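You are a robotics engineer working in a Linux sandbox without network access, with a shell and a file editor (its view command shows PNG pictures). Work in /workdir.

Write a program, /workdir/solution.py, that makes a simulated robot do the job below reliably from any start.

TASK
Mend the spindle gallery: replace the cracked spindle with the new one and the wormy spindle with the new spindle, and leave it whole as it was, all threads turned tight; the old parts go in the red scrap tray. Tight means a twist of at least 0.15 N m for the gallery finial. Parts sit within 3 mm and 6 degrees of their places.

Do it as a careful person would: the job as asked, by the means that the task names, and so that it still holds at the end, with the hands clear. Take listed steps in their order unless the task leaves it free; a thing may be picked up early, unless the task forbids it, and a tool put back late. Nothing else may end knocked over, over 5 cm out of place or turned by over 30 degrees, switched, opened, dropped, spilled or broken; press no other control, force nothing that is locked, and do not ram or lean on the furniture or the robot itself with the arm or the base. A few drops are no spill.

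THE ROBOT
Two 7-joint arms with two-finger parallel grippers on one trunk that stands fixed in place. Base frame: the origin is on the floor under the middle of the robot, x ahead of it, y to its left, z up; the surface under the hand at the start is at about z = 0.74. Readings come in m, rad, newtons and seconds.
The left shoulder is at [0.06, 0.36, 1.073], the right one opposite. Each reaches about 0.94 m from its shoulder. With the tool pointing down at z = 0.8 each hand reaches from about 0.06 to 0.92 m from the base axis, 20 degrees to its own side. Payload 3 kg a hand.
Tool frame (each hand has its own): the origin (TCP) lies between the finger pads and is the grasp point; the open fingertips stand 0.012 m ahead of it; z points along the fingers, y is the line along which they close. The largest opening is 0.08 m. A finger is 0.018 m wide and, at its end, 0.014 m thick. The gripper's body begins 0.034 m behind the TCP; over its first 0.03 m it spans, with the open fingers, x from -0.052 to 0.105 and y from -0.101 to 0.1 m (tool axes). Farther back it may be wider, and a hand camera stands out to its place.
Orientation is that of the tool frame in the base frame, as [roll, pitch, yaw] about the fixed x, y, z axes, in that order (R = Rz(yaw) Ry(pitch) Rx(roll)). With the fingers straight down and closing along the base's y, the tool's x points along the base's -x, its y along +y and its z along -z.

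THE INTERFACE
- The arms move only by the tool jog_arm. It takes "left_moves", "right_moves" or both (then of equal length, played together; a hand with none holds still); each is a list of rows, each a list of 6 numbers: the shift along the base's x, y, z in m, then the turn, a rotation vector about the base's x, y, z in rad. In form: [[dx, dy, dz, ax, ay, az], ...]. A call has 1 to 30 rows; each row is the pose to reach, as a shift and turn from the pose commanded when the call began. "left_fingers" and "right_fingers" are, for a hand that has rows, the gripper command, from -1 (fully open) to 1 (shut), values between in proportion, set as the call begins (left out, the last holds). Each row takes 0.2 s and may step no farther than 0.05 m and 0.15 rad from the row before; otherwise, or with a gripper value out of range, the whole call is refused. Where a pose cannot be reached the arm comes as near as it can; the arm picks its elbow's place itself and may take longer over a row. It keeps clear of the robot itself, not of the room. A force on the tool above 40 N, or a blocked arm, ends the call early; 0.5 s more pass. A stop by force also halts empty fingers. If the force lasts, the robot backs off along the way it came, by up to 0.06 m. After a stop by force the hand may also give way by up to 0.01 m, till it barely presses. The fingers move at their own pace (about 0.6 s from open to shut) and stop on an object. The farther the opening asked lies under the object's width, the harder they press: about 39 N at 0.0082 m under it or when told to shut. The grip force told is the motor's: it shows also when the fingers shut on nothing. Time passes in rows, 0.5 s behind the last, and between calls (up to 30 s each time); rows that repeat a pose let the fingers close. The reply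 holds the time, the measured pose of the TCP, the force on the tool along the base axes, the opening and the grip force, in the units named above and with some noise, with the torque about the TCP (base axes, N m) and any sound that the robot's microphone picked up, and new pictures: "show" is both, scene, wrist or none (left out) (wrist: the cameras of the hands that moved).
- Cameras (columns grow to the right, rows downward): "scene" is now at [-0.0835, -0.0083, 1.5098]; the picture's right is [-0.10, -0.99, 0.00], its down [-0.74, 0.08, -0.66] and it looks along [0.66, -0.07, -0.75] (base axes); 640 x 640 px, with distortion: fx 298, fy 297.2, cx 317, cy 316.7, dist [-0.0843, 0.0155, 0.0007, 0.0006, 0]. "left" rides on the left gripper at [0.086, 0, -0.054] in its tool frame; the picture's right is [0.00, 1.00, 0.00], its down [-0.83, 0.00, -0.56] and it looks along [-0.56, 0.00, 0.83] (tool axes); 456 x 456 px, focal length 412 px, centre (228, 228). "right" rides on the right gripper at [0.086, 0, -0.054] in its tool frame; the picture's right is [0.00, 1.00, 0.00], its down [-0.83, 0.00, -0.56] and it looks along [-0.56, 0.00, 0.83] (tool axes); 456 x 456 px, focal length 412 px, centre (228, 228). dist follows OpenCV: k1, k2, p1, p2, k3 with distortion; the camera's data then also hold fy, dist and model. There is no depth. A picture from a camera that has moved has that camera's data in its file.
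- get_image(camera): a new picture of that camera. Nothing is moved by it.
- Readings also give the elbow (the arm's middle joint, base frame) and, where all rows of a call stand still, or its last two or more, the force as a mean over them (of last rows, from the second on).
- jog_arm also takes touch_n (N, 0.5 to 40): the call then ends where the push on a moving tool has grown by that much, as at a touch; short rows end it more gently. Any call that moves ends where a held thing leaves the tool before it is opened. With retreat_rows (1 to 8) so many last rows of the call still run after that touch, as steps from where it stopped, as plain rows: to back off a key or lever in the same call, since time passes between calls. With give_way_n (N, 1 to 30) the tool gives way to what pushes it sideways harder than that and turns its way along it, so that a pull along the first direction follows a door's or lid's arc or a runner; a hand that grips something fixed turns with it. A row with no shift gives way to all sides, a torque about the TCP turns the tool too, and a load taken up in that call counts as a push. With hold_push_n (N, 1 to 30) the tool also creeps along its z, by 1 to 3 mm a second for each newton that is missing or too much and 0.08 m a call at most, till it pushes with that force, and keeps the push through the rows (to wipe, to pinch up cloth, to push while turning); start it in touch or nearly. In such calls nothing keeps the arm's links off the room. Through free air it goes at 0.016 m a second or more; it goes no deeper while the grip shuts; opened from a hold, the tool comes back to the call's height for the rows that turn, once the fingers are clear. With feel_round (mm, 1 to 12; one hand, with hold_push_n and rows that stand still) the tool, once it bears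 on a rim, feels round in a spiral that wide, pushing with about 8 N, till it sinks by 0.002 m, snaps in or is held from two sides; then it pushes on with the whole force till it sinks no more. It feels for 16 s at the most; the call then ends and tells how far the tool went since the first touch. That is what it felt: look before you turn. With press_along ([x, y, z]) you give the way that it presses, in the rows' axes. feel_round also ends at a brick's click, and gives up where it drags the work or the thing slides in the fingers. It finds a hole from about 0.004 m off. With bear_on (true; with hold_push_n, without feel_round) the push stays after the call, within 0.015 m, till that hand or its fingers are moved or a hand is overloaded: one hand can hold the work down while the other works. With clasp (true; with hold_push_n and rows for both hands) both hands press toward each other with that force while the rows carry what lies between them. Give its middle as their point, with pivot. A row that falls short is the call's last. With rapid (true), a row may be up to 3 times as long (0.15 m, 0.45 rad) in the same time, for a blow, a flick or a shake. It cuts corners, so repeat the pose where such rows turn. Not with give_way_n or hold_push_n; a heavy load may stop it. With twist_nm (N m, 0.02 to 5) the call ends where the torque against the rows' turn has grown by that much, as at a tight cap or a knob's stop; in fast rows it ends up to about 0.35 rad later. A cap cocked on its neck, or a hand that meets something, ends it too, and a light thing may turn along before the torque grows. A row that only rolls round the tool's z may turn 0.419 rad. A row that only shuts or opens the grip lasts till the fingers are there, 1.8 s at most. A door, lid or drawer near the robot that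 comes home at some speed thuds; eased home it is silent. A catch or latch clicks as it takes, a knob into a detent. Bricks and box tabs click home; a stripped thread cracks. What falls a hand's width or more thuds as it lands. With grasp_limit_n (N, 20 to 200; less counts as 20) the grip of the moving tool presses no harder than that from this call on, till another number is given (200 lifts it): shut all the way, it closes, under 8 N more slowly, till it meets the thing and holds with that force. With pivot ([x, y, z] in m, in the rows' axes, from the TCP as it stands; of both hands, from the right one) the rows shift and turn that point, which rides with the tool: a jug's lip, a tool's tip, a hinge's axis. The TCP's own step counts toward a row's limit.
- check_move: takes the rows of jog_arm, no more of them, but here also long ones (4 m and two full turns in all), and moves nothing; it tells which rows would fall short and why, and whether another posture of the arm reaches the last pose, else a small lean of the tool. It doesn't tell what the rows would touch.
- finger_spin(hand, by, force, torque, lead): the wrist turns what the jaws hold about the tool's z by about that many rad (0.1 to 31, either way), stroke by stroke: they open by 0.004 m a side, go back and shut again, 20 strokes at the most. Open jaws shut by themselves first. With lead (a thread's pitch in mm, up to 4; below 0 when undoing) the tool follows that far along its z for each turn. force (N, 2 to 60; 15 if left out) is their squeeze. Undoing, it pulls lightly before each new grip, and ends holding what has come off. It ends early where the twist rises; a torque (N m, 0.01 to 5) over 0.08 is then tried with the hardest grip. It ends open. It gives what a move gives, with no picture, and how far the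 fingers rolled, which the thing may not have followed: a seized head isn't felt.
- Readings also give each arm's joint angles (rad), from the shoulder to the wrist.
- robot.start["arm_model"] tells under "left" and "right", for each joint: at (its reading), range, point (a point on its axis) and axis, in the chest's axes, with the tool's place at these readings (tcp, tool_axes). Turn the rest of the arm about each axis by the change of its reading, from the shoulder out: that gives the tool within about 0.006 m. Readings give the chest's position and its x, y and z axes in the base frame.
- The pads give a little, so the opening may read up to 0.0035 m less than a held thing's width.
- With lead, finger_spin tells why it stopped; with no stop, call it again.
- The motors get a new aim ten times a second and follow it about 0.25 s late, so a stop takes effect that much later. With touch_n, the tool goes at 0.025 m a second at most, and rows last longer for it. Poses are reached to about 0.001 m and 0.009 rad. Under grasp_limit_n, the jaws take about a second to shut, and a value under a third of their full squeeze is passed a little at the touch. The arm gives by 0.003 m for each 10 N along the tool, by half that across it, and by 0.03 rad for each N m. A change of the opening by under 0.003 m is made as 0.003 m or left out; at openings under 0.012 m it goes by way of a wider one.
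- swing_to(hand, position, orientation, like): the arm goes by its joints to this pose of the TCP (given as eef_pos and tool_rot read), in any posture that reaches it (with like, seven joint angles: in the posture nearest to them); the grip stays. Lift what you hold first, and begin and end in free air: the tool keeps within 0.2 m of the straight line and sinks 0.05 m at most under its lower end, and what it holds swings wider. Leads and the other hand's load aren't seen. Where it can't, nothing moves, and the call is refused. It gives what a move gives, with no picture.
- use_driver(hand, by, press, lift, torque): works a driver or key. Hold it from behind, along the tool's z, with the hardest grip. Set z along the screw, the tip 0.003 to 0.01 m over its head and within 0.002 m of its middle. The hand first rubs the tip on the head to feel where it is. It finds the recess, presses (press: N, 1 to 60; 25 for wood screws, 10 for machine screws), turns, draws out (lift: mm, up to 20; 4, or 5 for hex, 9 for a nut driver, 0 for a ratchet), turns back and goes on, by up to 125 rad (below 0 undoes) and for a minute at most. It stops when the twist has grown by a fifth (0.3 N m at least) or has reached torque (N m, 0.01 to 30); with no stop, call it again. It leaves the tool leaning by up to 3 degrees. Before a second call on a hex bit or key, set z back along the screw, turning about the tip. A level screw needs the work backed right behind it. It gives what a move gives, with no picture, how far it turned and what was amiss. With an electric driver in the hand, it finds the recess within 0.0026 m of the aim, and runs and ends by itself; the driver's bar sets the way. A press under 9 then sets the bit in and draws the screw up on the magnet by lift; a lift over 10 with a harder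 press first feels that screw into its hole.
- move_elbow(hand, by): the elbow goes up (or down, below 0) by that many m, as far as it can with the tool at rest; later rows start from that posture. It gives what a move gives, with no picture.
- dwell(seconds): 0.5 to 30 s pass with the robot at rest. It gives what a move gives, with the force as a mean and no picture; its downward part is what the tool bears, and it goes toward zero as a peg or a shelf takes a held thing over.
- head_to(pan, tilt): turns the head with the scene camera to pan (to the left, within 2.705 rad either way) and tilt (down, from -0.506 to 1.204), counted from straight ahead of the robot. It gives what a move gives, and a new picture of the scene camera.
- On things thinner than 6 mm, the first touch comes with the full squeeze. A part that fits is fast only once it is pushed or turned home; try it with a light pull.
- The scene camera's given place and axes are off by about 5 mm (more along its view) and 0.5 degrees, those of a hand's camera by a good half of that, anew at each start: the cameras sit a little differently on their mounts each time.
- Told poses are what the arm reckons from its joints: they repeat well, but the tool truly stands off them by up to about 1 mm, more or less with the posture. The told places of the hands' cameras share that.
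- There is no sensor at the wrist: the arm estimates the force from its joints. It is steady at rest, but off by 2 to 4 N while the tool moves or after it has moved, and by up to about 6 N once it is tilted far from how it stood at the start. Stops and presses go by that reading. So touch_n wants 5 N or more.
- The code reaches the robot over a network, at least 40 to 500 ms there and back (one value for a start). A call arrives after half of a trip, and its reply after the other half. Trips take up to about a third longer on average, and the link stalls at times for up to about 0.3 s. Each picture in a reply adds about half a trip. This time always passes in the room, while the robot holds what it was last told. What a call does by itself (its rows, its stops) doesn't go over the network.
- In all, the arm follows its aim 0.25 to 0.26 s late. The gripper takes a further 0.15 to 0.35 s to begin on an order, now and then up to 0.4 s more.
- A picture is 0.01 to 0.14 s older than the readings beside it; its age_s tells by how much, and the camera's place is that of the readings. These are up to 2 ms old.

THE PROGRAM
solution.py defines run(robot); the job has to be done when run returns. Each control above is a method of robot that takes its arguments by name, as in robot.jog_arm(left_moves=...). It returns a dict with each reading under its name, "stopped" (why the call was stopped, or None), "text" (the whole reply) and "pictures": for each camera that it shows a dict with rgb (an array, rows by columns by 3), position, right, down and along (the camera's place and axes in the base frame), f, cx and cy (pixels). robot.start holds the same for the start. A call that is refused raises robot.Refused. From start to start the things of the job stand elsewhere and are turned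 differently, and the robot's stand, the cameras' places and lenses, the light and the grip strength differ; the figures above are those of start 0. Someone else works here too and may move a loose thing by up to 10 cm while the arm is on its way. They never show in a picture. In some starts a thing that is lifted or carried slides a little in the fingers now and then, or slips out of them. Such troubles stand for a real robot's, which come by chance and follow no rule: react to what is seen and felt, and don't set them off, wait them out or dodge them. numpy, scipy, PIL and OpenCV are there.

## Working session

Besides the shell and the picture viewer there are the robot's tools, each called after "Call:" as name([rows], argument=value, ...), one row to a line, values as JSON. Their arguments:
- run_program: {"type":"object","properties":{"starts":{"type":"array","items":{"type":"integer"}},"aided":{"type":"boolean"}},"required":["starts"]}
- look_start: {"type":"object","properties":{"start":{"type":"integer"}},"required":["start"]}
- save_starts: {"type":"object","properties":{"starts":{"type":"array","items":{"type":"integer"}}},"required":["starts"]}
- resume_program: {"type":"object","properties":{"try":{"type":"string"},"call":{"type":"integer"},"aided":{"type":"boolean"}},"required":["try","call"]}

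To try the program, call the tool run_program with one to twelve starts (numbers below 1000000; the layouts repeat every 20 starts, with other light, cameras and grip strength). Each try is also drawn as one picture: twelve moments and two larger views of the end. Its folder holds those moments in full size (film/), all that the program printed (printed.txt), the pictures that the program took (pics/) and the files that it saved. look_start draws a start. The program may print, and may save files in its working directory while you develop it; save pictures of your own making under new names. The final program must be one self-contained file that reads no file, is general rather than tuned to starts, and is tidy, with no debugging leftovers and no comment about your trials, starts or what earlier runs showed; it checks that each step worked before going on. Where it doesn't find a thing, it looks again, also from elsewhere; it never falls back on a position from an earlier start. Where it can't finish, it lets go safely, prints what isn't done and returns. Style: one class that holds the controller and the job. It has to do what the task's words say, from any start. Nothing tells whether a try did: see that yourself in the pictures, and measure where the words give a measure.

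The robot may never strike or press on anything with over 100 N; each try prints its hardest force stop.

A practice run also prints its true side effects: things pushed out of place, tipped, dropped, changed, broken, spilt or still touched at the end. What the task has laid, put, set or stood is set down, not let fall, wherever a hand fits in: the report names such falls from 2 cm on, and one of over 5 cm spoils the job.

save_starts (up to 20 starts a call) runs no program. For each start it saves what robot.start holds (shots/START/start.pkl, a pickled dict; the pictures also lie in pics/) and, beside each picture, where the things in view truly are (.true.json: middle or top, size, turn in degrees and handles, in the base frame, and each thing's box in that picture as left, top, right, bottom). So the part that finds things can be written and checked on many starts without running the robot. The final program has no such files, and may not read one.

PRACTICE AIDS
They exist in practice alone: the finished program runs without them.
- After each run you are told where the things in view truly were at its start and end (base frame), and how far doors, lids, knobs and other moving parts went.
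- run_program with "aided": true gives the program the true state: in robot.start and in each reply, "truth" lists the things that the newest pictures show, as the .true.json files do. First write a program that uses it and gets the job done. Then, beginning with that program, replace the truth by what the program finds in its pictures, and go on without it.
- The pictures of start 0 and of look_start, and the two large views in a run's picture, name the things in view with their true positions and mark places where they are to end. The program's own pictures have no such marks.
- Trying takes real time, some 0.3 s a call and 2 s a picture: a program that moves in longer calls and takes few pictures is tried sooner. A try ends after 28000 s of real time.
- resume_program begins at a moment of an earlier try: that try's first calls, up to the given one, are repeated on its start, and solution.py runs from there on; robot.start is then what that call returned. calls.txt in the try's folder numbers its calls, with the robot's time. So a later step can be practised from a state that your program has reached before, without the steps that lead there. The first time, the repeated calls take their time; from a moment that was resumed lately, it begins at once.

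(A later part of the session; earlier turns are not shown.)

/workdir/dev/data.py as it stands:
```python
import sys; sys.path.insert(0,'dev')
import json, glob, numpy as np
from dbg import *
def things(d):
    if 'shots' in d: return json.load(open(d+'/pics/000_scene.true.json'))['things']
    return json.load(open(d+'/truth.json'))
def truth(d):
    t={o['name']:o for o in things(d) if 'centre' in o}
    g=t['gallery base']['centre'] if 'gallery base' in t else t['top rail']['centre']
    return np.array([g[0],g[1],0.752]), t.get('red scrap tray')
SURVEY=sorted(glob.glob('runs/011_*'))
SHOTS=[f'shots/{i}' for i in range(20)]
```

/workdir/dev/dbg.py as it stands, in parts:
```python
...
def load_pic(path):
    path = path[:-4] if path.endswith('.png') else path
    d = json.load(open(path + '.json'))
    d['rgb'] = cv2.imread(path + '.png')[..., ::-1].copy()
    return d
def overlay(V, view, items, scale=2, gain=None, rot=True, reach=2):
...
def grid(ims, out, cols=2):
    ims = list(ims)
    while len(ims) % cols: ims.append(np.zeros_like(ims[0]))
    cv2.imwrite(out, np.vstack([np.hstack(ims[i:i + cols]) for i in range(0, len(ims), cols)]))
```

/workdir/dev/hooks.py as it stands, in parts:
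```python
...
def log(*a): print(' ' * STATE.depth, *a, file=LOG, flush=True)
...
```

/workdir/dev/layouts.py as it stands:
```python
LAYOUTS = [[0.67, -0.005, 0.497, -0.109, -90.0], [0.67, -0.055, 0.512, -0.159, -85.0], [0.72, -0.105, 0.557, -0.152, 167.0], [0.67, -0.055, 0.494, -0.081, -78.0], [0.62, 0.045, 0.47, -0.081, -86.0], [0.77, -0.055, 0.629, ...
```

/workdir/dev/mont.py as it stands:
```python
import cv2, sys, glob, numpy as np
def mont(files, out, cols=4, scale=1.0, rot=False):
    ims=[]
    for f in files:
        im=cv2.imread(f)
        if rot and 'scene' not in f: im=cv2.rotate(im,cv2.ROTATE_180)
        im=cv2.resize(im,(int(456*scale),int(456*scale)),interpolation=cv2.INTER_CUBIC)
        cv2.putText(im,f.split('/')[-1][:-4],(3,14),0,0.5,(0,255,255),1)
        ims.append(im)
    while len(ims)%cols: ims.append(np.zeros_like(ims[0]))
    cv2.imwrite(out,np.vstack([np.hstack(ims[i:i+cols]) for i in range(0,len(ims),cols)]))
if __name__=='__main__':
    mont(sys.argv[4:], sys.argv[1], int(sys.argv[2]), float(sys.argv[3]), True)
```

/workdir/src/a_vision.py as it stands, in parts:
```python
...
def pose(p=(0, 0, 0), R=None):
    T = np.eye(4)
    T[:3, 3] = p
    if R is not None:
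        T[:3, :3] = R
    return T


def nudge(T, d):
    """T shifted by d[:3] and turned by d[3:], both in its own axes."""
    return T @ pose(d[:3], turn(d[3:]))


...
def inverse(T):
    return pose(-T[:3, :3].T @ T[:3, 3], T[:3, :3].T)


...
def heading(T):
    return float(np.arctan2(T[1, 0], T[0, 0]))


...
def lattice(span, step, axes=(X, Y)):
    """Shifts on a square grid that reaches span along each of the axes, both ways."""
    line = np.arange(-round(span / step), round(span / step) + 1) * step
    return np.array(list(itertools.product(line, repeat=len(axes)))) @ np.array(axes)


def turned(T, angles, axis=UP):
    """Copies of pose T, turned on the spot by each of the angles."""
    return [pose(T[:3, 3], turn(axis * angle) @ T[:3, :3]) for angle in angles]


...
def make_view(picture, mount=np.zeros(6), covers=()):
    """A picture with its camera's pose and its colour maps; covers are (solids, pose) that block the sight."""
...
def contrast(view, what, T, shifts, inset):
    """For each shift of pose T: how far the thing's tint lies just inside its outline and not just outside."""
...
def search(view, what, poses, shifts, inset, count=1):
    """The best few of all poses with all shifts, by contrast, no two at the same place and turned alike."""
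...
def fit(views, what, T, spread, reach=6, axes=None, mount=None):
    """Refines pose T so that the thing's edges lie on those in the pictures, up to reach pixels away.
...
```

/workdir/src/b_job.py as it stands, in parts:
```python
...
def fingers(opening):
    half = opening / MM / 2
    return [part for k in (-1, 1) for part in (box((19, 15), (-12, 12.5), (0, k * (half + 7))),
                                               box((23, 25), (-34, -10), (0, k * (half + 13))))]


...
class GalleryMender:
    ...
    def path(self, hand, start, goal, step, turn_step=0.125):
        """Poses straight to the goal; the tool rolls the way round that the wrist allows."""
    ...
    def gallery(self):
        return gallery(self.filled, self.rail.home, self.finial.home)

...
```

Call:
run_program(starts=[41,42,44,45,48,52], aided=true)

```text
start 41: the program ran to its end; ended at 102 s after 50 calls; force stops 0; side effects: none; picture: runs/015_start41/film.png
truly, at the start (base frame, m): spindle middle [0.515, 0.135, 0.808], turned -90.0 degrees; spindle middle [0.67, -0.003, 0.818], turned -90.0 degrees; spindle middle [0.515, 0.075, 0.808], turned -90.0 degrees; spindle middle [0.67, -0.157, 0.818], turned -90.0 degrees; top rail middle [0.67, -0.055, 0.869], turned -90.0 degrees; gallery finial middle [0.67, -0.055, 0.891], turned -90.0 degrees; cracked spindle middle [0.67, 0.047, 0.818], turned -90.0 degrees; wormy spindle middle [0.67, -0.107, 0.818], turned -90.0 degrees; scrap tray top [0.512, -0.159, 0.744], turned -85.0 degrees; red scrap tray middle [0.512, -0.159, 0.757], turned -85.0 degrees; red tape gun middle [0.614, 0.384, 0.769], turned 10.0 degrees; gallery base middle [0.67, -0.055, 0.817], turned -90.0 degrees; spindle gallery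 leaflet middle [0.867, -0.08, 0.873], turned -102.0 degrees
truly, at the end (base frame, m): spindle middle [0.515, 0.135, 0.808], turned -90.0 degrees; spindle middle [0.67, -0.003, 0.818], turned -90.0 degrees; spindle middle [0.515, 0.075, 0.808], turned -90.0 degrees; spindle middle [0.67, -0.157, 0.818], turned -90.0 degrees; top rail middle [0.67, -0.055, 0.869], turned -90.0 degrees; gallery finial middle [0.67, -0.055, 0.891], turned -90.0 degrees; cracked spindle middle [0.67, 0.047, 0.818], turned -90.0 degrees; wormy spindle middle [0.67, -0.107, 0.818], turned -90.0 degrees; scrap tray top [0.512, -0.159, 0.744], turned -85.0 degrees; gallery base middle [0.67, -0.055, 0.817], turned -90.0 degrees; spindle gallery leaflet middle [0.867, -0.08, 0.873], turned -102.0 degrees; red scrap tray middle [0.512, -0.159, 0.757], turned -85.0 degrees; red tape gun middle [0.614, 0.384, 0.769], turned 10.0 degrees; brown carton right bottom flap middle [0.493, 0.605, 0.745], turned to -0.0 degrees (shut 90.0, open 0.0); brown carton back bottom flap middle [0.489, 0.635, 0.751], turned to 0.0 degrees (shut 90.0, open 0.0); brown carton back wall middle [0.58, 0.635, 0.751], turned to 178.0 degrees (shut 90.0, open 0.0)
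truly, parts that move: brown carton right bottom flap turns from 90 (shut) to 0 (open) degrees: -0 at the start, -0 to -0 on the way, -0 at the end; brown carton back bottom flap turns from 90 (shut) to 0 (open) degrees: 0 at the start, 0 to 0 on the way, 0 at the end; brown carton back wall turns from 90 (shut) to 0 (open) degrees: 178 at the start, 178 to 178 on the way, 178 at the end
FAILED RuntimeError('the views of the right hand do not agree')

start 42: the program ran to its end; ended at 677 s after 279 calls; force stops 0; side effects: gallery finial is still touched; picture: runs/015_start42/film.png
truly, at the start (base frame, m): spindle middle [0.565, 0.085, 0.808], turned -90.0 degrees; spindle middle [0.72, -0.053, 0.818], turned -90.0 degrees; spindle middle [0.565, 0.025, 0.808], turned -90.0 degrees; spindle middle [0.72, -0.207, 0.818], turned -90.0 degrees; top rail middle [0.72, -0.105, 0.869], turned -90.0 degrees; gallery finial middle [0.72, -0.105, 0.891], turned -90.0 degrees; cracked spindle middle [0.72, -0.003, 0.818], turned -90.0 degrees; wormy spindle middle [0.72, -0.157, 0.818], turned -90.0 degrees; scrap tray top [0.557, -0.152, 0.744], turned 167.0 degrees; red scrap tray middle [0.557, -0.152, 0.757], turned 167.0 degrees; red tape gun middle [0.664, 0.334, 0.769], turned 10.0 degrees; gallery base middle [0.72, -0.105, 0.817], turned -90.0 degrees
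truly, at the end (base frame, m): spindle middle [0.72, -0.003, 0.818], turned -91.0 degrees; spindle middle [0.72, -0.054, 0.818], turned -90.0 degrees; spindle middle [0.72, -0.158, 0.818], turned -87.0 degrees; spindle middle [0.721, -0.207, 0.818], turned -89.0 degrees; top rail middle [0.72, -0.106, 0.869], turned -90.0 degrees; gallery finial middle [0.713, -0.106, 0.897], turned -73.0 degrees; cracked spindle middle [0.551, -0.155, 0.754], turned 93.0 degrees; wormy spindle middle [0.56, -0.132, 0.754], turned 92.0 degrees; scrap tray top [0.558, -0.152, 0.744], turned 167.0 degrees; gallery base middle [0.72, -0.105, 0.817], turned -90.0 degrees; red scrap tray middle [0.558, -0.152, 0.757], turned 167.0 degrees; spindle gallery leaflet middle [0.975, -0.107, 0.873], turned -94.0 degrees; brown carton right bottom flap middle [0.543, 0.555, 0.745], turned to -0.0 degrees (shut 90.0, open 0.0); brown carton back bottom flap middle [0.539, 0.585, 0.751], turned to 0.0 degrees (shut 90.0, open 0.0); red tape gun middle [0.664, 0.334, 0.769], turned 10.0 degrees; brown carton back wall middle [0.63, 0.585, 0.751], turned to 178.0 degrees (shut 90.0, open 0.0)
truly, parts that move: brown carton right bottom flap turns from 90 (shut) to 0 (open) degrees: -0 at the start, -0 to -0 on the way, -0 at the end; brown carton back bottom flap turns from 90 (shut) to 0 (open) degrees: 0 at the start, 0 to 0 on the way, 0 at the end; brown carton back wall turns from 90 (shut) to 0 (open) degrees: 178 at the start, 178 to 178 on the way, 178 at the end
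FAILED RuntimeError('the finial did not meet its stud')

start 44: the program ran to its end; ended at 809 s after 307 calls; force stops 0; side effects: none; picture: runs/015_start44/film.png
truly, at the start (base frame, m): spindle middle [0.465, 0.235, 0.808], turned -90.0 degrees; spindle middle [0.62, 0.097, 0.818], turned -90.0 degrees; spindle middle [0.465, 0.175, 0.808], turned -90.0 degrees; spindle middle [0.62, -0.057, 0.818], turned -90.0 degrees; top rail middle [0.62, 0.045, 0.869], turned -90.0 degrees; gallery finial middle [0.62, 0.045, 0.891], turned -90.0 degrees; cracked spindle middle [0.62, 0.147, 0.818], turned -90.0 degrees; wormy spindle middle [0.62, -0.007, 0.818], turned -90.0 degrees; scrap tray top [0.47, -0.081, 0.744], turned -86.0 degrees; red tape gun middle [0.564, 0.484, 0.769], turned 10.0 degrees; red scrap tray middle [0.47, -0.081, 0.757], turned -86.0 degrees; gallery base middle [0.62, 0.045, 0.817], turned -90.0 degrees; spindle gallery leaflet middle [0.886, 0.025, 0.873], turned -79.0 degrees
truly, at the end (base frame, m): spindle middle [0.62, -0.007, 0.818], turned -90.0 degrees; spindle middle [0.62, 0.097, 0.818], turned -90.0 degrees; spindle middle [0.62, 0.147, 0.818], turned -90.0 degrees; spindle middle [0.62, -0.057, 0.818], turned -90.0 degrees; top rail middle [0.62, 0.045, 0.869], turned -90.0 degrees; gallery finial middle [0.62, 0.045, 0.891], turned 85.0 degrees; cracked spindle middle [0.473, -0.087, 0.754], turned -161.0 degrees; wormy spindle middle [0.449, -0.084, 0.754], turned -160.0 degrees; scrap tray top [0.47, -0.081, 0.744], turned -86.0 degrees; red tape gun middle [0.564, 0.484, 0.769], turned 10.0 degrees
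Setback: the wormy spindle is not to be seen in the left hand; trying again.

start 45: the program ran to its end; ended at 868 s after 312 calls; force stops 0; side effects: none; picture: runs/015_start45/film.png
truly, at the start (base frame, m): spindle middle [0.615, 0.135, 0.808], turned -90.0 degrees; spindle middle [0.77, -0.003, 0.818], turned -90.0 degrees; spindle middle [0.615, 0.075, 0.808], turned -90.0 degrees; spindle middle [0.77, -0.157, 0.818], turned -90.0 degrees; top rail middle [0.77, -0.055, 0.869], turned -90.0 degrees; gallery finial middle [0.77, -0.055, 0.891], turned -90.0 degrees; cracked spindle middle [0.77, 0.047, 0.818], turned -90.0 degrees; wormy spindle middle [0.77, -0.107, 0.818], turned -90.0 degrees; scrap tray top [0.629, -0.161, 0.744], turned 94.0 degrees; red scrap tray middle [0.629, -0.161, 0.757], turned 94.0 degrees; red tape gun middle [0.714, 0.384, 0.769], turned 10.0 degrees; gallery base middle [0.77, -0.055, 0.817], turned -90.0 degrees
truly, at the end (base frame, m): spindle middle [0.77, -0.108, 0.818], turned -90.0 degrees; spindle middle [0.77, -0.004, 0.818], turned -90.0 degrees; spindle middle [0.769, 0.047, 0.818], turned -90.0 degrees; spindle middle [0.769, -0.158, 0.818], turned -90.0 degrees; top rail middle [0.77, -0.055, 0.869], turned -90.0 degrees; gallery finial middle [0.77, -0.056, 0.891], turned -21.0 degrees; cracked spindle middle [0.65, -0.172, 0.754], turned 33.0 degrees; wormy spindle middle [0.609, -0.182, 0.763], turned -26.0 degrees; scrap tray top [0.629, -0.161, 0.744], turned 94.0 degrees; brown carton right bottom flap middle [0.593, 0.605, 0.745], turned to -0.0 degrees (shut 90.0, open 0.0); brown carton back bottom flap middle [0.589, 0.635, 0.751], turned to 0.0 degrees (shut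 90.0, open 0.0)
truly, parts that move: brown carton right bottom flap turns from 90 (shut) to 0 (open) degrees: -0 at the start, -0 to -0 on the way, -0 at the end; brown carton back bottom flap turns from 90 (shut) to 0 (open) degrees: 0 at the start, 0 to 0 on the way, 0 at the end
Setback: the finial is no longer where it was seen; trying again.

start 48: the program ran to its end; ended at 894 s after 316 calls; force stops 0; side effects: none; picture: runs/015_start48/film.png
truly, at the start (base frame, m): spindle middle [0.465, 0.135, 0.808], turned -90.0 degrees; spindle middle [0.62, -0.003, 0.818], turned -90.0 degrees; spindle middle [0.465, 0.075, 0.808], turned -90.0 degrees; spindle middle [0.62, -0.157, 0.818], turned -90.0 degrees; top rail middle [0.62, -0.055, 0.869], turned -90.0 degrees; gallery finial middle [0.62, -0.055, 0.891], turned -90.0 degrees; cracked spindle middle [0.62, 0.047, 0.818], turned -90.0 degrees; wormy spindle middle [0.62, -0.107, 0.818], turned -90.0 degrees; scrap tray top [0.451, -0.178, 0.744], turned -84.0 degrees; red tape gun middle [0.564, 0.384, 0.769], turned 10.0 degrees; gallery base middle [0.62, -0.055, 0.817], turned -90.0 degrees; red scrap tray middle [0.451, -0.178, 0.757], turned -84.0 degrees
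truly, at the end (base frame, m): spindle middle [0.62, -0.106, 0.818], turned -97.0 degrees; spindle middle [0.62, -0.003, 0.818], turned -90.0 degrees; spindle middle [0.62, 0.047, 0.818], turned -90.0 degrees; spindle middle [0.62, -0.157, 0.818], turned -92.0 degrees; top rail middle [0.621, -0.054, 0.869], turned -90.0 degrees; gallery finial middle [0.62, -0.055, 0.891], turned 122.0 degrees; cracked spindle middle [0.451, -0.18, 0.754], turned 170.0 degrees; wormy spindle middle [0.452, -0.178, 0.775], turned 172.0 degrees; scrap tray top [0.451, -0.178, 0.744], turned -84.0 degrees; red tape gun middle [0.564, 0.384, 0.769], turned 10.0 degrees; brown carton right bottom flap middle [0.442, 0.605, 0.745], turned to -0.0 degrees (shut 90.0, open 0.0); brown carton back bottom flap middle [0.438, 0.635, 0.751], turned to 0.0 degrees (shut 90.0, open 0.0); brown carton right wall middle [0.53, 0.605, 0.745], turned to 2.0 degrees (shut 90.0, open 0.0); red scrap tray middle [0.451, -0.178, 0.757], turned -84.0 degrees; brown carton back wall middle [0.53, 0.635, 0.751], turned to 178.0 degrees (shut 90.0, open 0.0)
truly, parts that move: brown carton right bottom flap turns from 90 (shut) to 0 (open) degrees: -0 at the start, -0 to -0 on the way, -0 at the end; brown carton back bottom flap turns from 90 (shut) to 0 (open) degrees: 0 at the start, 0 to 0 on the way, 0 at the end; brown carton right wall turns from 90 (shut) to 0 (open) degrees: 2 at the start, 2 to 2 on the way, 2 at the end; brown carton back wall turns from 90 (shut) to 0 (open) degrees: 178 at the start, 178 to 178 on the way, 178 at the end

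start 52: the program ran to its end; ended at 1023 s after 333 calls; force stops 0; side effects: none; picture: runs/015_start52/film.png
truly, at the start (base frame, m): spindle middle [0.515, 0.085, 0.808], turned -90.0 degrees; spindle middle [0.67, -0.053, 0.818], turned -90.0 degrees; spindle middle [0.515, 0.025, 0.808], turned -90.0 degrees; spindle middle [0.67, -0.207, 0.818], turned -90.0 degrees; top rail middle [0.67, -0.105, 0.869], turned -90.0 degrees; gallery finial middle [0.67, -0.105, 0.891], turned -90.0 degrees; cracked spindle middle [0.67, -0.003, 0.818], turned -90.0 degrees; wormy spindle middle [0.67, -0.157, 0.818], turned -90.0 degrees; scrap tray top [0.504, -0.268, 0.744], turned -74.0 degrees; red tape gun middle [0.614, 0.334, 0.769], turned 10.0 degrees; red scrap tray middle [0.504, -0.268, 0.757], turned -74.0 degrees; gallery base middle [0.67, -0.105, 0.817], turned -90.0 degrees
truly, at the end (base frame, m): spindle middle [0.67, -0.156, 0.818], turned -91.0 degrees; spindle middle [0.67, -0.052, 0.818], turned -92.0 degrees; spindle middle [0.67, -0.002, 0.818], turned -90.0 degrees; spindle middle [0.671, -0.206, 0.818], turned -90.0 degrees; top rail middle [0.671, -0.103, 0.869], turned -90.0 degrees; gallery finial middle [0.671, -0.104, 0.891], turned 33.0 degrees; cracked spindle middle [0.479, -0.239, 0.754], turned -8.0 degrees; wormy spindle middle [0.546, -0.257, 0.754], turned 5.0 degrees; scrap tray top [0.504, -0.268, 0.744], turned -74.0 degrees; red scrap tray middle [0.504, -0.268, 0.757], turned -74.0 degrees; brown carton right bottom flap middle [0.492, 0.555, 0.745], turned to -0.0 degrees (shut 90.0, open 0.0); brown carton back bottom flap middle [0.488, 0.585, 0.751], turned to 0.0 degrees (shut 90.0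, open 0.0); red tape gun middle [0.614, 0.334, 0.769], turned 10.0 degrees; brown carton back wall middle [0.58, 0.585, 0.751], turned to 178.0 degrees (shut 90.0, open 0.0)
truly, parts that move: brown carton right bottom flap turns from 90 (shut) to 0 (open) degrees: -0 at the start, -0 to -0 on the way, -0 at the end; brown carton back bottom flap turns from 90 (shut) to 0 (open) degrees: 0 at the start, 0 to 0 on the way, 0 at the end; brown carton right wall turns from 90 (shut) to 0 (open) degrees: 2 at the start, 2 to 2 on the way, 2 at the end; brown carton back wall turns from 90 (shut) to 0 (open) degrees: 178 at the start, 178 to 178 on the way, 178 at the end
```

```bash
cd /workdir && cat > dev/lg.sh <<'EOF'
#!/bin/bash
# lg.sh run from-regex count [occurrence] [keep-regex for truth]
f=$(ls -d runs/*$1* | tail -1)/log.txt
awk -v pat="$2" -v k="${4:-1}" '$0 ~ pat {c++} c>=k' $f | python3 -c "
import sys,re
keep=sys.argv[1]
for l in sys.stdin:
    l=l.rstrip()
    if ' pic ' in l or l.startswith(' END'):
        a,_,b=l.partition('|' if '|' in l else 'END')
        l=a+'| '+';'.join(x for x in b.split(';') if re.search(keep,x))
    l=re.sub(r'\[-1.5708.*?\]|\[-3.1416.*?\]','',l); l=re.sub(r' q \[.*?\]','' if len(sys.argv)<3 else r'\g<0>',l); l=l.replace('0.','.').replace('  ',' ').replace('jog_ ','').replace(\"'\",'')
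    print(l[:260])
" "${5:-finial}" $6 2>/dev/null | head -$3
EOF
chmod +x dev/lg.sh; grep -h "< feel_height\|< mount" runs/015_*/log.txt | cut -c1-140; dev/lg.sh 015_start41 "> feel_height right" 14; echo; dev/lg.sh 015_start42 "> fetch_finial" 50 | grep -v " n1 ->"
```

```text
   < feel_height 0.7524
  < mount [ 0.0018 -0.0005 -0.0006  0.0007  0.0005 -0.003 ] <[ 0.6692 -0.0557  0.7524] h-0.0 t0.0>
   < feel_height 0.7521
  < mount [ 0.0024 -0.0004  0.004  -0.002   0.0007 -0.0019] <[ 0.7207 -0.1047  0.7521] h0.1 t0.0>
   < feel_height 0.7520
  < mount [ 0.0001  0.0006  0.0049  0.0035  0.0041 -0.0049] <[ 0.7188 -0.106   0.752 ] h0.2 t0.0>
   < feel_height 0.7524
  < mount [-0.0024  0.002  -0.0003 -0.0013 -0.0007  0.0008] <[0.6207 0.0441 0.7524] h-0.0 t0.0>
   < feel_height 0.7525
  < mount [-0.0016 -0.0023 -0.0005 -0.0016  0.0066 -0.0011] <[0.6201 0.046  0.7525] h0.1 t0.0>
   < feel_height 0.7522
  < mount [ 0.0007  0.0011  0.0004 -0.0023  0.0054  0.0045] <[ 0.7701 -0.0542  0.7522] h-0.0 t0.0>
   < feel_height 0.7524
  < mount [-0.002  -0.0007  0.002  -0.006   0.004  -0.0025] <[ 0.7691 -0.0557  0.7524] h0.0 t0.0>
   < feel_height 0.7527
  < mount [ 0.0027  0.001  -0.0017 -0.0001  0.005   0.0014] <[ 0.6205 -0.0549  0.7527] h0.1 t0.0>
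   < feel_height 0.7525
  < mount [-0.0006  0.0018  0.0033 -0.0012 -0.0055  0.0021] <[ 0.6191 -0.0549  0.7525] h0.1 t0.0>
   < feel_height 0.7521
  < mount [-0.0011  0.0004  0.0054 -0.0011  0.001   0.0014] <[ 0.6703 -0.1054  0.7521] h-0.1 t0.0>
   < feel_height 0.7525
  < mount [ 0.0023  0.0029  0.0074 -0.0002  0.0044  0.0023] <[ 0.6702 -0.1034  0.7525] h0.1 t0.0>

 > fetch_finial
  #260 646.1s r n1 {right_fingers: -.125} -> [.7196, -.1067, .9253] [-3.14, .0, .367] F [2.9, -.1, .8] Tz -.13 o .0439 .1
 > seek right scrap tray red <[ .5585 -.1511 .74 ] h77.2 t.0> 
   #261 651.3s r n22 -> [.5383, -.1401, 1.0036] [3.058, -.077, -2.295] F [2.3, 1.9, 1.0] Tz -.2 o .0439 .1
   #262 653.5s r n7 -> [.4803, -.1515, 1.0284] [3.14, -.15, 3.138] F [.5, -.4, 1.5] Tz .03 o .0439 .0
   #263 pic right | finial [.487, -.008, .755] y-16 t0
  < locate <[ .5566 -.1523 .74 ] h77.3 t.0> s.82 c.82
 < seek <[ .5566 -.1523 .74 ] h77.3 t.0>
 > seek right finial gold <[ .4888 -.006  .7381] h29.9 t.1> (0,)
   #264 656.1s r n5 -> [.4099, -.0056, 1.0287] [-3.14, -.15, -3.135] F [1.9, -1.7, 1.0] Tz -.09 o .0439 .1
   #265 pic right | finial [.487, -.008, .755] y-16 t0
  < locate <[ .4863 -.0086 .74 ] h-.0 t.0> s.89 c.54
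 < seek <[ .4863 -.0086 .74 ] h-.0 t.0>
  #266 659.3s r n9 -> [.4864, -.0091, .9221] [3.138, .005, -2.091] F [.2, .8, -.9] Tz -.01 o .0439 .1
  #267 66.9s r n4 -> [.4857, -.0077, .7934] [3.141, -.005, -2.094] F [2.7, 1.3, .7] Tz -.03 o .0439 .0
  #268 pic right | finial [.487, -.008, .755] y-16 t0
 < locate <[ .4867 -.008  .74 ] h-.0 t.0> s.73 c.81
  #269 663.8s r n4 {touch_n: 10} -> [.487, -.0086, .7545] [-3.14, -.003, -2.094] F [1.5, -.3, .8] Tz .01 o .0439 .1
 > grasp right finial <[ .4867 -.008  .74 ] h6.0 t.0>
   #274 669.2s r n1 {right_fingers: 1.0} -> [.4865, -.008, .7538] [3.14, .002, -2.094] F [1.6, -.1, -.5] Tz -.02 o .0247 25.6
 > start_finial [ .7188 -.1054 .8757]
  #275 671.1s r n5 -> [.4867, -.0082, .9222] [3.14, .0, -2.094] F [2.1, -.4, -1.7] Tz -.1 o .0245 25.5
  #276 673.7s r n9 -> [.7188, -.1055, .9195] [3.14, .007, -3.138] F [-.2, .5, -.8] Tz -.11 o .0245 25.8
  #277 pic right | finial [.719, -.106, .919] y-73 t0
 > measure_load right ns
   fit gold <[ .7175 -.1056 .907 ] h.2 t.3> s.42 c.75
   fit gold <[ .7199 -.1057 .9025] h.2 t8.2> s.48 c.88
   fit gold <[ .7125 -.1058 .9076] h.2 t13.1> s.43 c.78
   fit gold <[ .7247 -.105  .8994] h.2 t.2> s.51 c.59
 < load <[ .7247 -.105  .8994] h.2 t.2> tcp in part [-.0059 -.0004 .0201] lean .011
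  #279 677.3s r n6 {touch_n: 5} -> [.7129, -.1059, .8974] [3.14, .009, -3.137] F [.9, .8, 4.3] Tz -.2 o .0245 26.3
 XX start_finial the finial did not meet its stud
 Traceback (most recent call last):
 File "solution.py", line 1182, in run
  try: STATE.job.run()
     ~~~~~~~~~~~~~^^
 File "solution.py", line 1112, in run
  self.start_finial(centre)
  ~~~~~~~~~~~~~~~~~^^^^^^^^
 File "solution.py", line 1159, in f
  try: r = fn(*a, **k)
       ~~^^^^^^^^^
 File "solution.py", line 904, in start_finial
  raise RuntimeError(the finial did not meet its stud)
RuntimeError: the finial did not meet its stud
```

```bash
cd /workdir && sed -i "s/l=l.replace('0.','.').replace/l=re.sub(r'(?<![0-9])0\\\\.','.',l).replace/" dev/lg.sh; dev/lg.sh 015_start41 "> calibrate right" 30 | grep -v "#.* r n"; ls runs/015_start42/pics | tail -4; ls runs/015_start41/pics | tail -8; for s in 44 45 48 52; do dev/lg.sh 015_start$s "> start_finial" 14 | grep "fit\|load\|grasp"; done; cat dev/dbg.py | head -40
```

```text
 > calibrate right [5]
   #40 pic right | finial [.67, -.055, .891] y-90 t0
  < locate <[ .6608 -.0577 .7527] h.1 t.0> s.41 c.26
   #42 pic right | finial [.67, -.055, .891] y-90 t0
   #44 pic right | finial [.67, -.055, .891] y-90 t0
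   #46 pic right | finial [.67, -.055, .891] y-90 t0
   #48 pic right | finial [.67, -.055, .891] y-90 t0
   #50 pic right | finial [.67, -.055, .891] y-90 t0
   fit teal <[ .6639 -.0588 .7513] h.1 t.1> s.42 c.22
   fit teal <[ .6658 -.0579 .7423] h.1 t.2> s.50 c.39
  XX calibrate the views of the right hand do not agree
 Traceback (most recent call last):
 File "solution.py", line 1182, in run
  try: STATE.job.run()
     ~~~~~~~~~~~~~^^
 File "solution.py", line 1101, in run
  self.unscrew_finial()
  ~~~~~~~~~~~~~~~~~~~^^
 File "solution.py", line 1159, in f
  try: r = fn(*a, **k)
       ~~^^^^^^^^^
 File "solution.py", line 811, in unscrew_finial
  views = self.calibrate(hand, [viewpoint(UP * .09, .24, lean=.5)] + [inverse(self.base) @ T for T in over])
 File "solution.py", line 1159, in f
300_right.json
300_right.png
309_right.json
309_right.png
056_right.json
056_right.png
059_right.json
059_right.png
061_right.json
061_right.png
064_right.json
064_right.png
 > measure_load right ns
   fit gold <[.6193 .0472 .9077] h.2 t.8> s.90 c.88
   fit gold <[.6214 .0469 .9051] h.2 t3.6> s.63 c.90
   fit gold <[.6131 .0469 .9095] h.2 t14.9> s.54 c.64
   fit gold <[.6263 .0461 .9016] h.2 t1.3> s.50 c.65
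 < load <[.6193 .0472 .9077] h.2 t.8> tcp in part [ .0006 -.001  .0135] lean -.011
 > measure_load right ns
   fit gold <[ .7686 -.056  .9068] h-.0 t.3> s.73 c.89
   fit gold <[ .771 -.0549 .9034] h-.0 t4.9> s.43 c.78
   fit gold <[ .7788 -.0544 .8983] h.0 t2.0> s.48 c.62
   fit gold <[ .7795 -.0547 .8941] h-.0 t20.2> s.39 c.54
 < load <[ .7686 -.056  .9068] h-.0 t.3> tcp in part [-.0009 .0015 .0142] lean -.002
 > measure_load right ns
   fit gold <[ .6182 -.0544 .9076] h.4 t.7> s.88 c.81
   fit gold <[ .6177 -.0539 .9058] h.4 t10.9> s.51 c.85
   fit gold <[ .6261 -.0537 .9012] h.4 t2.7> s.38 c.75
   fit gold <[ .6121 -.0537 .9107] h.4 t16.0> s.42 c.74
 < load <[ .6182 -.0544 .9076] h.4 t.7> tcp in part [.0005 .0003 .0135] lean -.013
 > measure_load right ns
   fit gold <[ .6685 -.103  .9082] h.1 t.4> s.44 c.49
   fit gold <[ .6735 -.1025 .9041] h.1 t2.7> s.51 c.81
   fit gold <[ .6763 -.1029 .8986] h.1 t15.6> s.46 c.59
   fit gold <[ .6797 -.1034 .8945] h.0 t20.7> s.45 c.42
 < load <[ .6735 -.1025 .9041] h.1 t2.7> tcp in part [-.0032 -.0003 .0171] lean .048
import json, glob, cv2, numpy as np
def load_pic(path):
    path = path[:-4] if path.endswith('.png') else path
    d = json.load(open(path + '.json'))
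    d['rgb'] = cv2.imread(path + '.png')[..., ::-1].copy()
    return d
def overlay(V, view, items, scale=2, gain=None, rot=True, reach=2):
    im = view.rgb.copy()
    if gain is None: gain = min(2.5, 200 / np.percentile(im, 90))
    im = cv2.resize(np.clip(im * gain, 0, 255).astype('uint8')[..., ::-1].copy(), None, fx=scale, fy=scale, interpolation=cv2.INTER_CUBIC)
    for what, T in items:
        m = V.trace(view, what, T)
        if not len(m.points): continue
        off, sure = V.find_edges(view, m, reach)
        for p, o, s in zip(m.pixels, off, sure):
            col = (255, 0, 255) if (abs(o) < 1 and s > 0.3) else (0, 0, 255) if s > 0.3 else (255, 80, 0)
            cv2.circle(im, tuple(np.round(((p + 0.5) * scale - 0.5) * 16).astype(int)), 12, col, -1, cv2.LINE_AA, 4)
    return cv2.rotate(im, cv2.ROTATE_180) if rot else im
def grid(ims, out, cols=2):
    ims = list(ims)
    while len(ims) % cols: ims.append(np.zeros_like(ims[0]))
    cv2.imwrite(out, np.vstack([np.hstack(ims[i:i + cols]) for i in range(0, len(ims), cols)]))
```

```bash
cd /workdir && ls runs/015_start41/pics/*right.png; ls runs/015_start42/pics/*.png | tail -3; grep -n "pic right" runs/015_start52/log.txt | cut -c1-30 | tail -22 | tr '\n' ' '; ls runs/015_start52/pics/*right.png | tail -16 | xargs -n1 basename | tr '\n' ' '; python3 dev/mont.py /tmp/a.png 3 1.0 $(ls runs/015_start41/pics/*right.png | sed -n '2,4p') runs/015_start42/pics/309_right.png runs/015_start42/pics/300_right.png $(ls runs/015_start41/pics/*left.png | sed -n '2p')
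```

```text
runs/015_start41/pics/000_right.png
runs/015_start41/pics/051_right.png
runs/015_start41/pics/054_right.png
runs/015_start41/pics/056_right.png
runs/015_start41/pics/059_right.png
runs/015_start41/pics/061_right.png
runs/015_start41/pics/064_right.png
runs/015_start42/pics/297_right.png
runs/015_start42/pics/300_right.png
runs/015_start42/pics/309_right.png
118:     #64 pic right | sp [0 132:     #72 pic right | sp [0 141:     #75 pic right | sp [0 151:     #79 pic right | sp [0 162:     #83 pic right | sp [0 179:    #94 pic right | sp [0. 480:    #253 pic right | sp [0 488:    #255 pic right | sp [0 511:    #263 pic right | sp [0 513:    #265 pic right | sp [0 515:    #267 pic right | sp [0 517:    #269 pic right | sp [0 532:     #273 pic right | sp [ 537:     #275 pic right | sp [ 542:    #278 pic right | sp [0 553:    #286 pic right | sp [0 569:     #294 pic right | sp [ 582:     #301 pic right | sp [ 595:     #308 pic right | sp [ 608:     #315 pic right | sp [ 627:    #326 pic right | sp [0 638:    #330 pic right | sp [0 284_right.png 286_right.png 295_right.png 297_right.png 299_right.png 301_right.png 305_right.png 308_right.png 311_right.png 319_right.png 328_right.png 336_right.png 344_right.png 352_right.png 363_right.png 367_right.png 
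```

View /tmp/a.png

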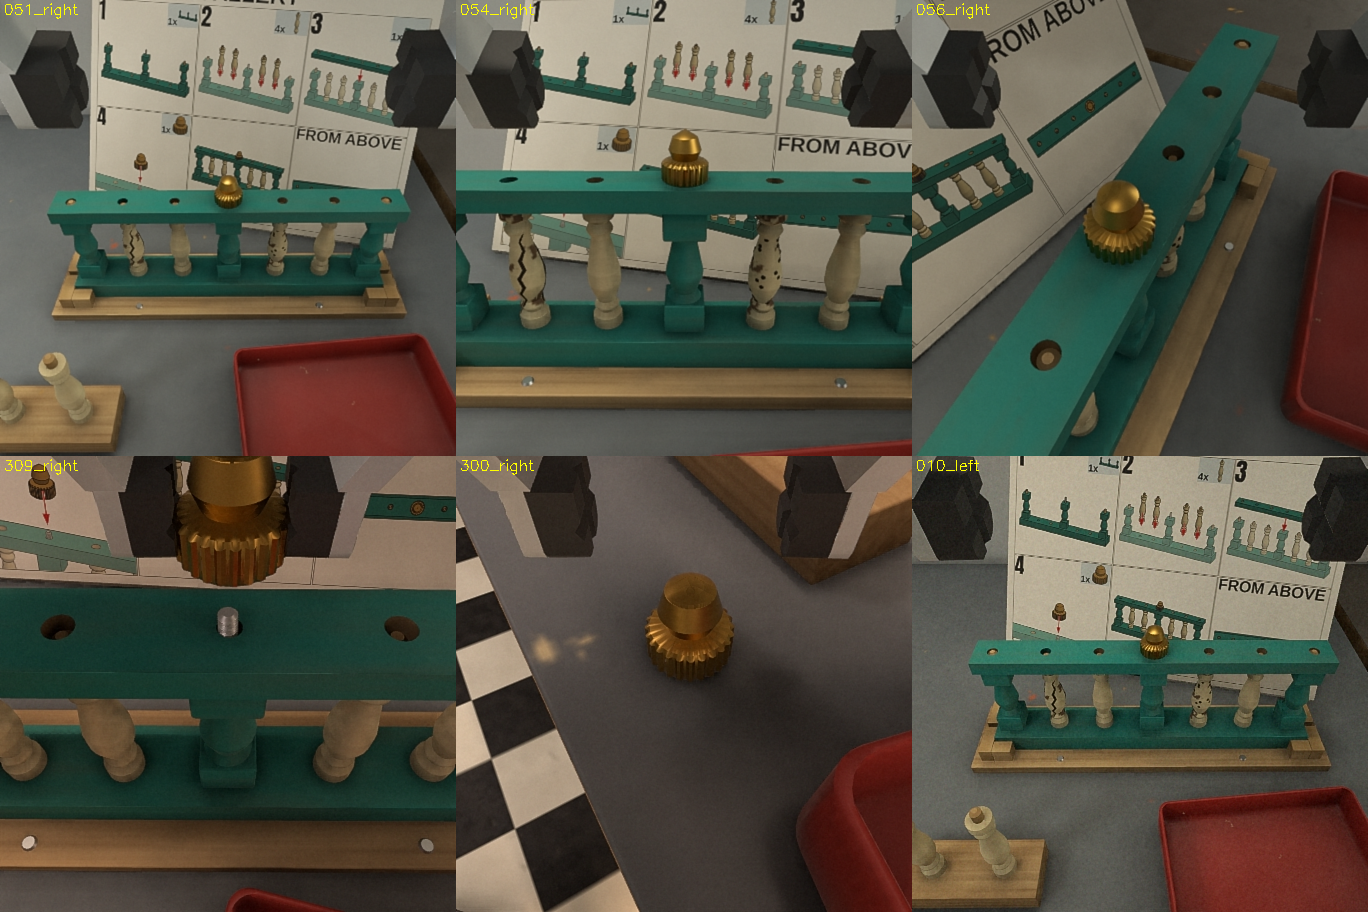

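```bash
cd /workdir && for s in 42 44 45 48 52; do echo "== $s"; grep -h "< load\|XX\|< count_scrap\|< draw_fin" runs/015_start$s/log.txt | sed -e 's/.*tcp in part//; s/^ *//; s/ lean//; s/0\.0/.0/g; s/  */ /g' | tr '\n' '|' | cut -c1-900; echo; done; for s in 44 52; do dev/lg.sh 015_start$s "> start_finial" 200 | grep -v "n1 ->\|fit \|> centre" | sed -n '4,40p' | cut -c1-230; done
```

```text
== 42
< draw_finial_off True|[ .0002 -.0002 .0827] 0.705|[.0018 .0006 .084 ] 0.708|< count_scrap 1.2700|[-.0003 -.0004 .084 ] 0.403|[-.0005 -.0004 .0834] 0.402|[-.0005 -.0002 .0828] 0.708|[.0031 .0005 .0843] 0.676|< count_scrap 2.5800|[-.0006 -.0009 .0831] 0.409|[-.0004 -.0003 .0825] 0.405|[ .0007 -.0003 .0051] .001|[ .0008 -.0001 .0062] .001|[-.0059 -.0004 .0201] .011|XX start_finial the finial did not meet its stud|

== 44
< draw_finial_off True|[-.0012 .0009 .0826] 0.715|[.0008 .0004 .0815] 0.698|< count_scrap 1.1950|[-.0002 .0004 .0828] 0.398|[-.0008 .001 .0826] 0.399|[-.001 .001 .0827] 0.705|XX measure_load the wormy spindle is not to be seen in the left hand|[.0029 0. .0833] 0.670|[.0015 .0002 .0831] 0.686|< count_scrap 2.4200|[-.0002 .001 .0825] 0.397|[-.0002 .0012 .0828] 0.397|[ .0006 -.0005 .0043] .002|[ .0004 -.0001 .0033] .002|[ .0006 -.001 .0135] -.011|

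== 45
< draw_finial_off True|[-.0012 -.0006 .0828] 0.709|[.0014 .0002 .083 ] 0.696|< count_scrap 1.2000|[ .0006 -.0008 .0836] 0.404|[ .0002 -.0004 .0836] 0.403|[-.0009 -.0004 .083 ] 0.708|[-.0008 -0. .0822] 0.715|< count_scrap 2.2700|[-.0002 -.0003 .0832] 0.398|[ .0001 -.0006 .0831] 0.393|[ .001 -.0006 .0025] .002|[ .0009 -.0001 .0037] .002|XX fetch_finial the finial is no longer where it was seen|[-.0009 .0015 .0142] -.002|

== 48
< draw_finial_off True|[-.0013 -.0006 .083 ] 0.709|[ .0009 -.0008 .084 ] 0.696|< count_scrap 1.2125|[ .0005 -.0005 .0826] 0.402|[ .0005 -.0005 .0824] 0.403|[-.0006 -.0002 .0822] 0.708|[ .0001 -.0011 .0842] 0.708|< count_scrap 1.6300|[ .0009 -.001 .0836] 0.387|[ .0011 -.0003 .083 ] 0.385|[ .0005 -.0012 .0049] .002|[ .0009 -.0001 .003 ] .002|[.0005 .0003 .0135] -.013|

== 52
< draw_finial_off True|[-.0006 .0005 .0833] 0.708|[-.0007 .0006 .0841] 0.706|< count_scrap 1.2425|[-.0005 .0007 .0829] 0.402|[-.0005 .0005 .0831] 0.399|[.0001 .0007 .0836] 0.709|[.001 .0004 .0845] 0.702|< count_scrap 2.4800|[-.0003 .0006 .0832] 0.404|[-.0002 .0009 .0832] 0.401|[.0001 .0007 .0032] .003|[0. .0005 .0032] .003|[-.0032 -.0003 .0171] .048|

  #276 pic right | finial [.619, .047, .922] y97 t0
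 > measure_load right ns
 < load <[.6193 .0472 .9077] h.2 t.8> tcp in part [ .0006 -.001  .0135] lean -.011
  #277 596.3s r n2 -> [.6201, .0447, .8991] [3.135, -.014, 3.138] F [.2, -.3, 1.3] Tz .16 o .025 43.0
  #279 598.9s r n6 {touch_n: 5} -> [.6204, .0445, .8965] [-3.14, -.014, -3.136] F [.8, -.6, 2.1] Tz .14 o .025 43.1 !! stopped in row 5 (right hand): the force on the tool changed by as much as was asked; the commanded pose now li
 > tighten_finial [.6195 .0455 .8766]
  #280 662.9s fing r n0 {by: 31, force: 15, torque: .3, lead: 1.0} -> [.6197, .0443, .8927] [-3.141, -.002, 2.094] F [.6, .8, 1.2] Tz .31 o .0398 .0 !! fingers rolled: 16.755 strokes: 6
   #281 pic right | finial [.619, .044, .894] y-133 t0
 < centre_on_finial .0043
  #283 727.9s fing r n0 {by: 31, force: 15, torque: .3, lead: 1.0} -> [.6196, .0435, .8909] [3.136, -.007, 1.569] F [.4, .0, 1.0] Tz .0 o .0387 .0 !! fingers rolled: 16.232 strokes: 6
   #284 pic right | finial [.619, .045, .892] y17 t0
 < centre_on_finial .0015
  #290 782.8s fing r n0 {by: 31, force: 15, torque: .3, lead: 1.0} -> [.6194, .0443, .8896] [3.141, -.004, -1.969] F [.5, .1, .5] Tz .11 o .0385 .0 !! fingers rolled: 6.597 strokes: 5 stopped: the twist at the wrist rose to the to
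   #291 pic right | finial [.619, .044, .891] y85 t0
 < centre_on_finial .0003
 > finial_resists right
   #293 787.4s r n13 -> [.6192, .0458, .8911] [-3.138, .002, -.428] F [1.3, .6, .0] Tz .28 o .0385 .1
   #294 788.5s r n2 -> [.6195, .0454, .8911] [3.138, -.002, -.635] F [.8, .0, 1.5] Tz .17 o .0385 .1
   #295 789.8s r n1 {right_fingers: 1.0} -> [.6193, .0453, .891] [-3.141, .0, -.634] F [.4, -.7, 2.0] Tz .09 o .0248 43.1
   #296 790.9s r n30 {twist_nm: .3} -> [.6194, .0452, .891] [3.142, .0, -.656] F [.4, -.6, 1.8] Tz -.05 o .0248 43.0 !! stopped in row 3 (right hand): the torque grew by the amount asked; the commanded pose is now the measured one
   #297 792.1s r n1 {right_fingers: .0} -> [.6194, .0452, .891] [3.142, .0, -.656] F [.3, -.5, 1.4] Tz .07 o .04 .0
 < finial_resists True
  #298 793.2s r n2 -> [.6191, .0448, .9401] [3.14, .0, -.656] F [1.3, .0, .0] Tz .18 o .04 .1
 > rate_spindles right
  #299 798.1s r n21 -> [.4986, -.0316, .9435] [3.138, .501, -3.14] F [1.6, -1.5, 2.7] Tz .3 o .04 .1
  #301 pic right | finial [.62, .045, .891] y85 t0
 > measure_base [1]
 < measure_base <[.6193 .0459 .7528] h.1 t.0>
  #303 802.3s r n4 -> [.4984, .1228, .9419] [-3.14, .493, 3.137] F [-.1, -1.3, 2.3] Tz .11 o .04 .1
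  #305 pic right | finial [.62, .045, .891] y85 t0
 > measure_base [1]
 < measure_base <[.62  .0461 .7529] h.1 t.0>
 < {-102: .000/0, -52: .000/0, 52: .000/0, 102: .000/0}
 > park right
  #307 808.7s r n15 -> [.4199, -.4093, 1.0994] [3.135, .005, -3.142] F [.4, 1.9, .3] Tz .2 o .04 .1
  #286 pic right | finial [.669, -.103, .922] y150 t0
 > measure_load right ns
 < load <[ .6735 -.1025 .9041] h.1 t2.7> tcp in part [-.0032 -.0003 .0171] lean .048
  #292 699.5s r n6 {touch_n: 5} -> [.6666, -.1029, .8965] [-3.142, .046, -3.14] F [.6, .7, -.2] Tz .01 o .0248 43.7 !! stopped in row 6 (right hand): the force on the tool changed by as much as was asked; the commanded pose now li
 > tighten_finial [ .6697 -.1027 .8765]
  #293 763.8s fing r n0 {by: 31, force: 15, torque: .3, lead: 1.0} -> [.6659, -.1054, .8943] [3.114, -.009, 1.389] F [-.2, -.9, .2] Tz .12 o .0391 .2 !! fingers rolled: 17.453 strokes: 7
   #294 pic right | finial [.67, -.105, .894] y-126 t0
 < centre_on_finial .0054
  #300 834.7s fing r n0 {by: 31, force: 15, torque: .3, lead: 1.0} -> [.6691, -.1053, .8911] [-3.14, -.003, 1.375] F [-.5, -1.2, 1.3] Tz .16 o .0389 .1 !! fingers rolled: 15.708 strokes: 6
   #301 pic right | finial [.669, -.106, .892] y55 t0
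 < centre_on_finial .0027
  #307 907.4s fing r n0 {by: 31, force: 15, torque: .3, lead: 1.0} -> [.6701, -.105, .8903] [3.141, .007, 1.366] F [.0, .5, 1.0] Tz .02 o .0396 .1 !! fingers rolled: 12.566 strokes: 7
   #308 pic right | finial [.67, -.105, .891] y34 t0
 < centre_on_finial .0013
  #314 985.2s fing r n0 {by: 31, force: 15, torque: .3, lead: 1.0} -> [.6695, -.1058, .8892] [-3.141, -.005, 1.369] F [-.9, .4, .1] Tz .12 o .0405 .0 !! fingers rolled: 15.708 strokes: 6
   #315 pic right | finial [.67, -.105, .891] y33 t0
 < centre_on_finial .0011
 > finial_resists right
   #317 992.5s r n22 -> [.6699, -.1031, .8903] [-3.14, -.003, -2.237] F [-.2, .0, -.9] Tz .02 o .0405 .0
   #318 996.2s r n13 -> [.67, -.1022, .8917] [3.141, -.002, -.66] F [.5, -.7, .2] Tz .08 o .0405 .1
   #319 997.6s r n2 -> [.6699, -.1022, .8917] [3.142, .0, -.857] F [-.2, .1, .3] Tz .16 o .0405 .0
   #320 999.1s r n1 {right_fingers: 1.0} -> [.6697, -.1022, .8916] [3.142, .0, -.855] F [-1.1, -.2, .4] Tz .17 o .0248 44.1
   #321 1000.4s r n30 {twist_nm: .3} -> [.6693, -.1024, .8913] [3.14, -.002, -.866] F [-1.3, .1, .1] Tz -.01 o .0248 43.7 !! stopped in row 2 (right hand): the torque grew by the amount asked; the commanded pose is now the measure
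   #322 1001.9s r n1 {right_fingers: .0} -> [.6693, -.1024, .8914] [3.14, -.002, -.862] F [-.4, .8, .0] Tz .11 o .0398 .1
 < finial_resists True
  #323 1003.3s r n2 -> [.6698, -.1024, .941] [3.14, .0, -.864] F [.4, -.6, -.3] Tz .04 o .0398 .0
 > rate_spindles right
  #324 1008.0s r n19 -> [.5482, -.1797, .9428] [3.14, .501, -3.135] F [.2, -.1, .0] Tz -.16 o .0398 .0
  #326 pic right | finial [.671, -.104, .891] y33 t0
 > measure_base [1]
 < measure_base <[ .6703 -.1026 .7529] h-.1 t.0>
  #328 1013.6s r n4 -> [.5495, -.0244, .943] [-3.138, .499, -3.141] F [.0, -1.2, -.5] Tz .02 o .0398 .2
  #330 pic right | finial [.671, -.104, .891] y33 t0
 > measure_base [1]
 < measure_base <[ .6698 -.1029 .7531] h-.1 t.0>
 < {-102: .000/0, -52: .000/0, 52: .000/0, 102: .000/0}
 > park right
```

```bash
cd /workdir && sed -n 1,25p dev/t7.py; cat > dev/t8.py <<'EOF'
import sys, re, time; sys.path.insert(0,'dev')
from dbg import *
import types
V = types.ModuleType('V'); exec(open('src/a_vision.py').read() + open('src/b_job.py').read(), V.__dict__)
from layouts import LAYOUTS
MM = 0.001
def L(f, opening=0.08, mount=np.zeros(6)):
    p = load_pic(f); v = V.make_view(p, mount)
    if 'scene' not in f: v.tool = v.told @ V.inverse(V.CAMERA); v.covers = [(V.fingers(opening), v.tool)]
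    return v
def G(run):
    n = int(run.split('start')[1]) % 20
    return V.pose([LAYOUTS[n][0], LAYOUTS[n][1], 0.752])
EOF
cat > /tmp/t.py <<'EOF'
exec(open('dev/t8.py').read())
run='runs/015_start41'
vs=[L(f) for f in sorted(glob.glob(run+'/pics/*right.png'))[1:7]]
g=V.gallery()
f=V.fit(vs,g,G(run),[3*MM,3*MM,0.1*MM,.002,.002,.01],14,mount=np.zeros(6)); print(f.T[:3,3],f.support,f.contrast,f.mount.round(4))
for v in vs: v.eye=v.told
for T in V.search(vs[0],g,V.turned(G(run),(-.08,0,.08)),V.lattice(.06,.003),4*MM,3): print(T[:3,3],V.heading(T),V.contrast(vs[0],g,T,np.zeros((1,3)),4*MM))
ims=[overlay(V,vs[0],[(g,G(run))],2,rot=False)]
vs[0].eye=V.nudge(vs[0].told,f.mount); ims.append(cv2.resize(cv2.cvtColor((vs[0].tints['teal']*255).astype('uint8'),cv2.COLOR_GRAY2BGR),None,fx=2,fy=2))
grid([i[300:700] for i in ims],'/tmp/a.png',1)
EOF
python3 /tmp/t.py
```

```text
exec(open('dev/data.py').read())
sys.path.insert(0,'src')
import a_vision as V, time
from a_vision import *
np.set_printoptions(precision=1, suppress=True, linewidth=220)
CAMERA = pose([0.086, 0, -0.054], np.array([[0, 1, 0], [-0.8276, 0, -0.5613], [-0.5613, 0, 0.8276]]).T)
def fingers(w): return [s for k in (-1,1) for s in (box((20,16),(-12,13),(0,k*(w/2+7))), box((24,26),(-34,-8),(0,k*(w/2+13))))]
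def L(f,w=80,mount=np.zeros(6)):
    v=make_view(load_pic(f),mount); v.covers=[(fingers(w),v.told@inverse(CAMERA))]; return v
o=lambda f,p,yaw=0: '%s %5.1f s%.2f c%.2f'%((f.T[:3,3]-p)*1e3,(np.degrees(heading(f.T))-yaw+90)%180-90,f.support,f.contrast)
if __name__=='__main__':
  rng=np.random.default_rng(0)
  for d in SURVEY:
    G,tr=truth(d)
    for h in ('left','right'):
        fs=sorted(glob.glob(d+'/pics/*%s.png'%h))[1:]
        vs=[L(f) for f in fs[:5]]
        t0=time.time()
        g=locate(vs[0],gallery(),pose(G+[*rng.uniform(-.02,.02,2),0]),0.05,np.linspace(-.1,.1,3))
        c=fit(vs,gallery(),g.T,[.003,.003,.003,.002,.002,.01],reach=12,mount=np.zeros(6))
        print(d[-7:],h[0],'%.1f'%(time.time()-t0),o(g,G),'|',o(c,G),c.mount*1e3, end=' ')
        print(' '.join('%.2f/%2.0f'%(b.share,b.length*1e3) for b in [blemishes(vs[3 if y>0 else 4],c.T@pose([0,y*MM,22*MM])) for y in SLOTS]))
        if h=='left':
            s=locate(L(fs[5],80,c.mount),stand(),pose(G+[-.155,.16,-.012]+[*rng.uniform(-.05,.05,2),0]),0.12,np.arange(-6,6)*np.pi/12)
            t=locate(L(fs[11],32,c.mount),TRAY,pose(np.array(tr['centre'])*[1,1,0]+[*rng.uniform(-.05,.05,2),0.74]),0.12,np.arange(-6,6)*np.pi/12)
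[ 0.6712203  -0.0558134   0.75193749] 0.8643410852713178 0.6112062335014343 [ 0.0026  0.0028 -0.005  -0.0108  0.0001 -0.0002]
[ 0.661 -0.061  0.752] 0.0 [0.5486354]
[ 0.664 -0.097  0.752] 0.0 [0.3364845]
[0.664 0.005 0.752] 0.0 [0.30689827]
```

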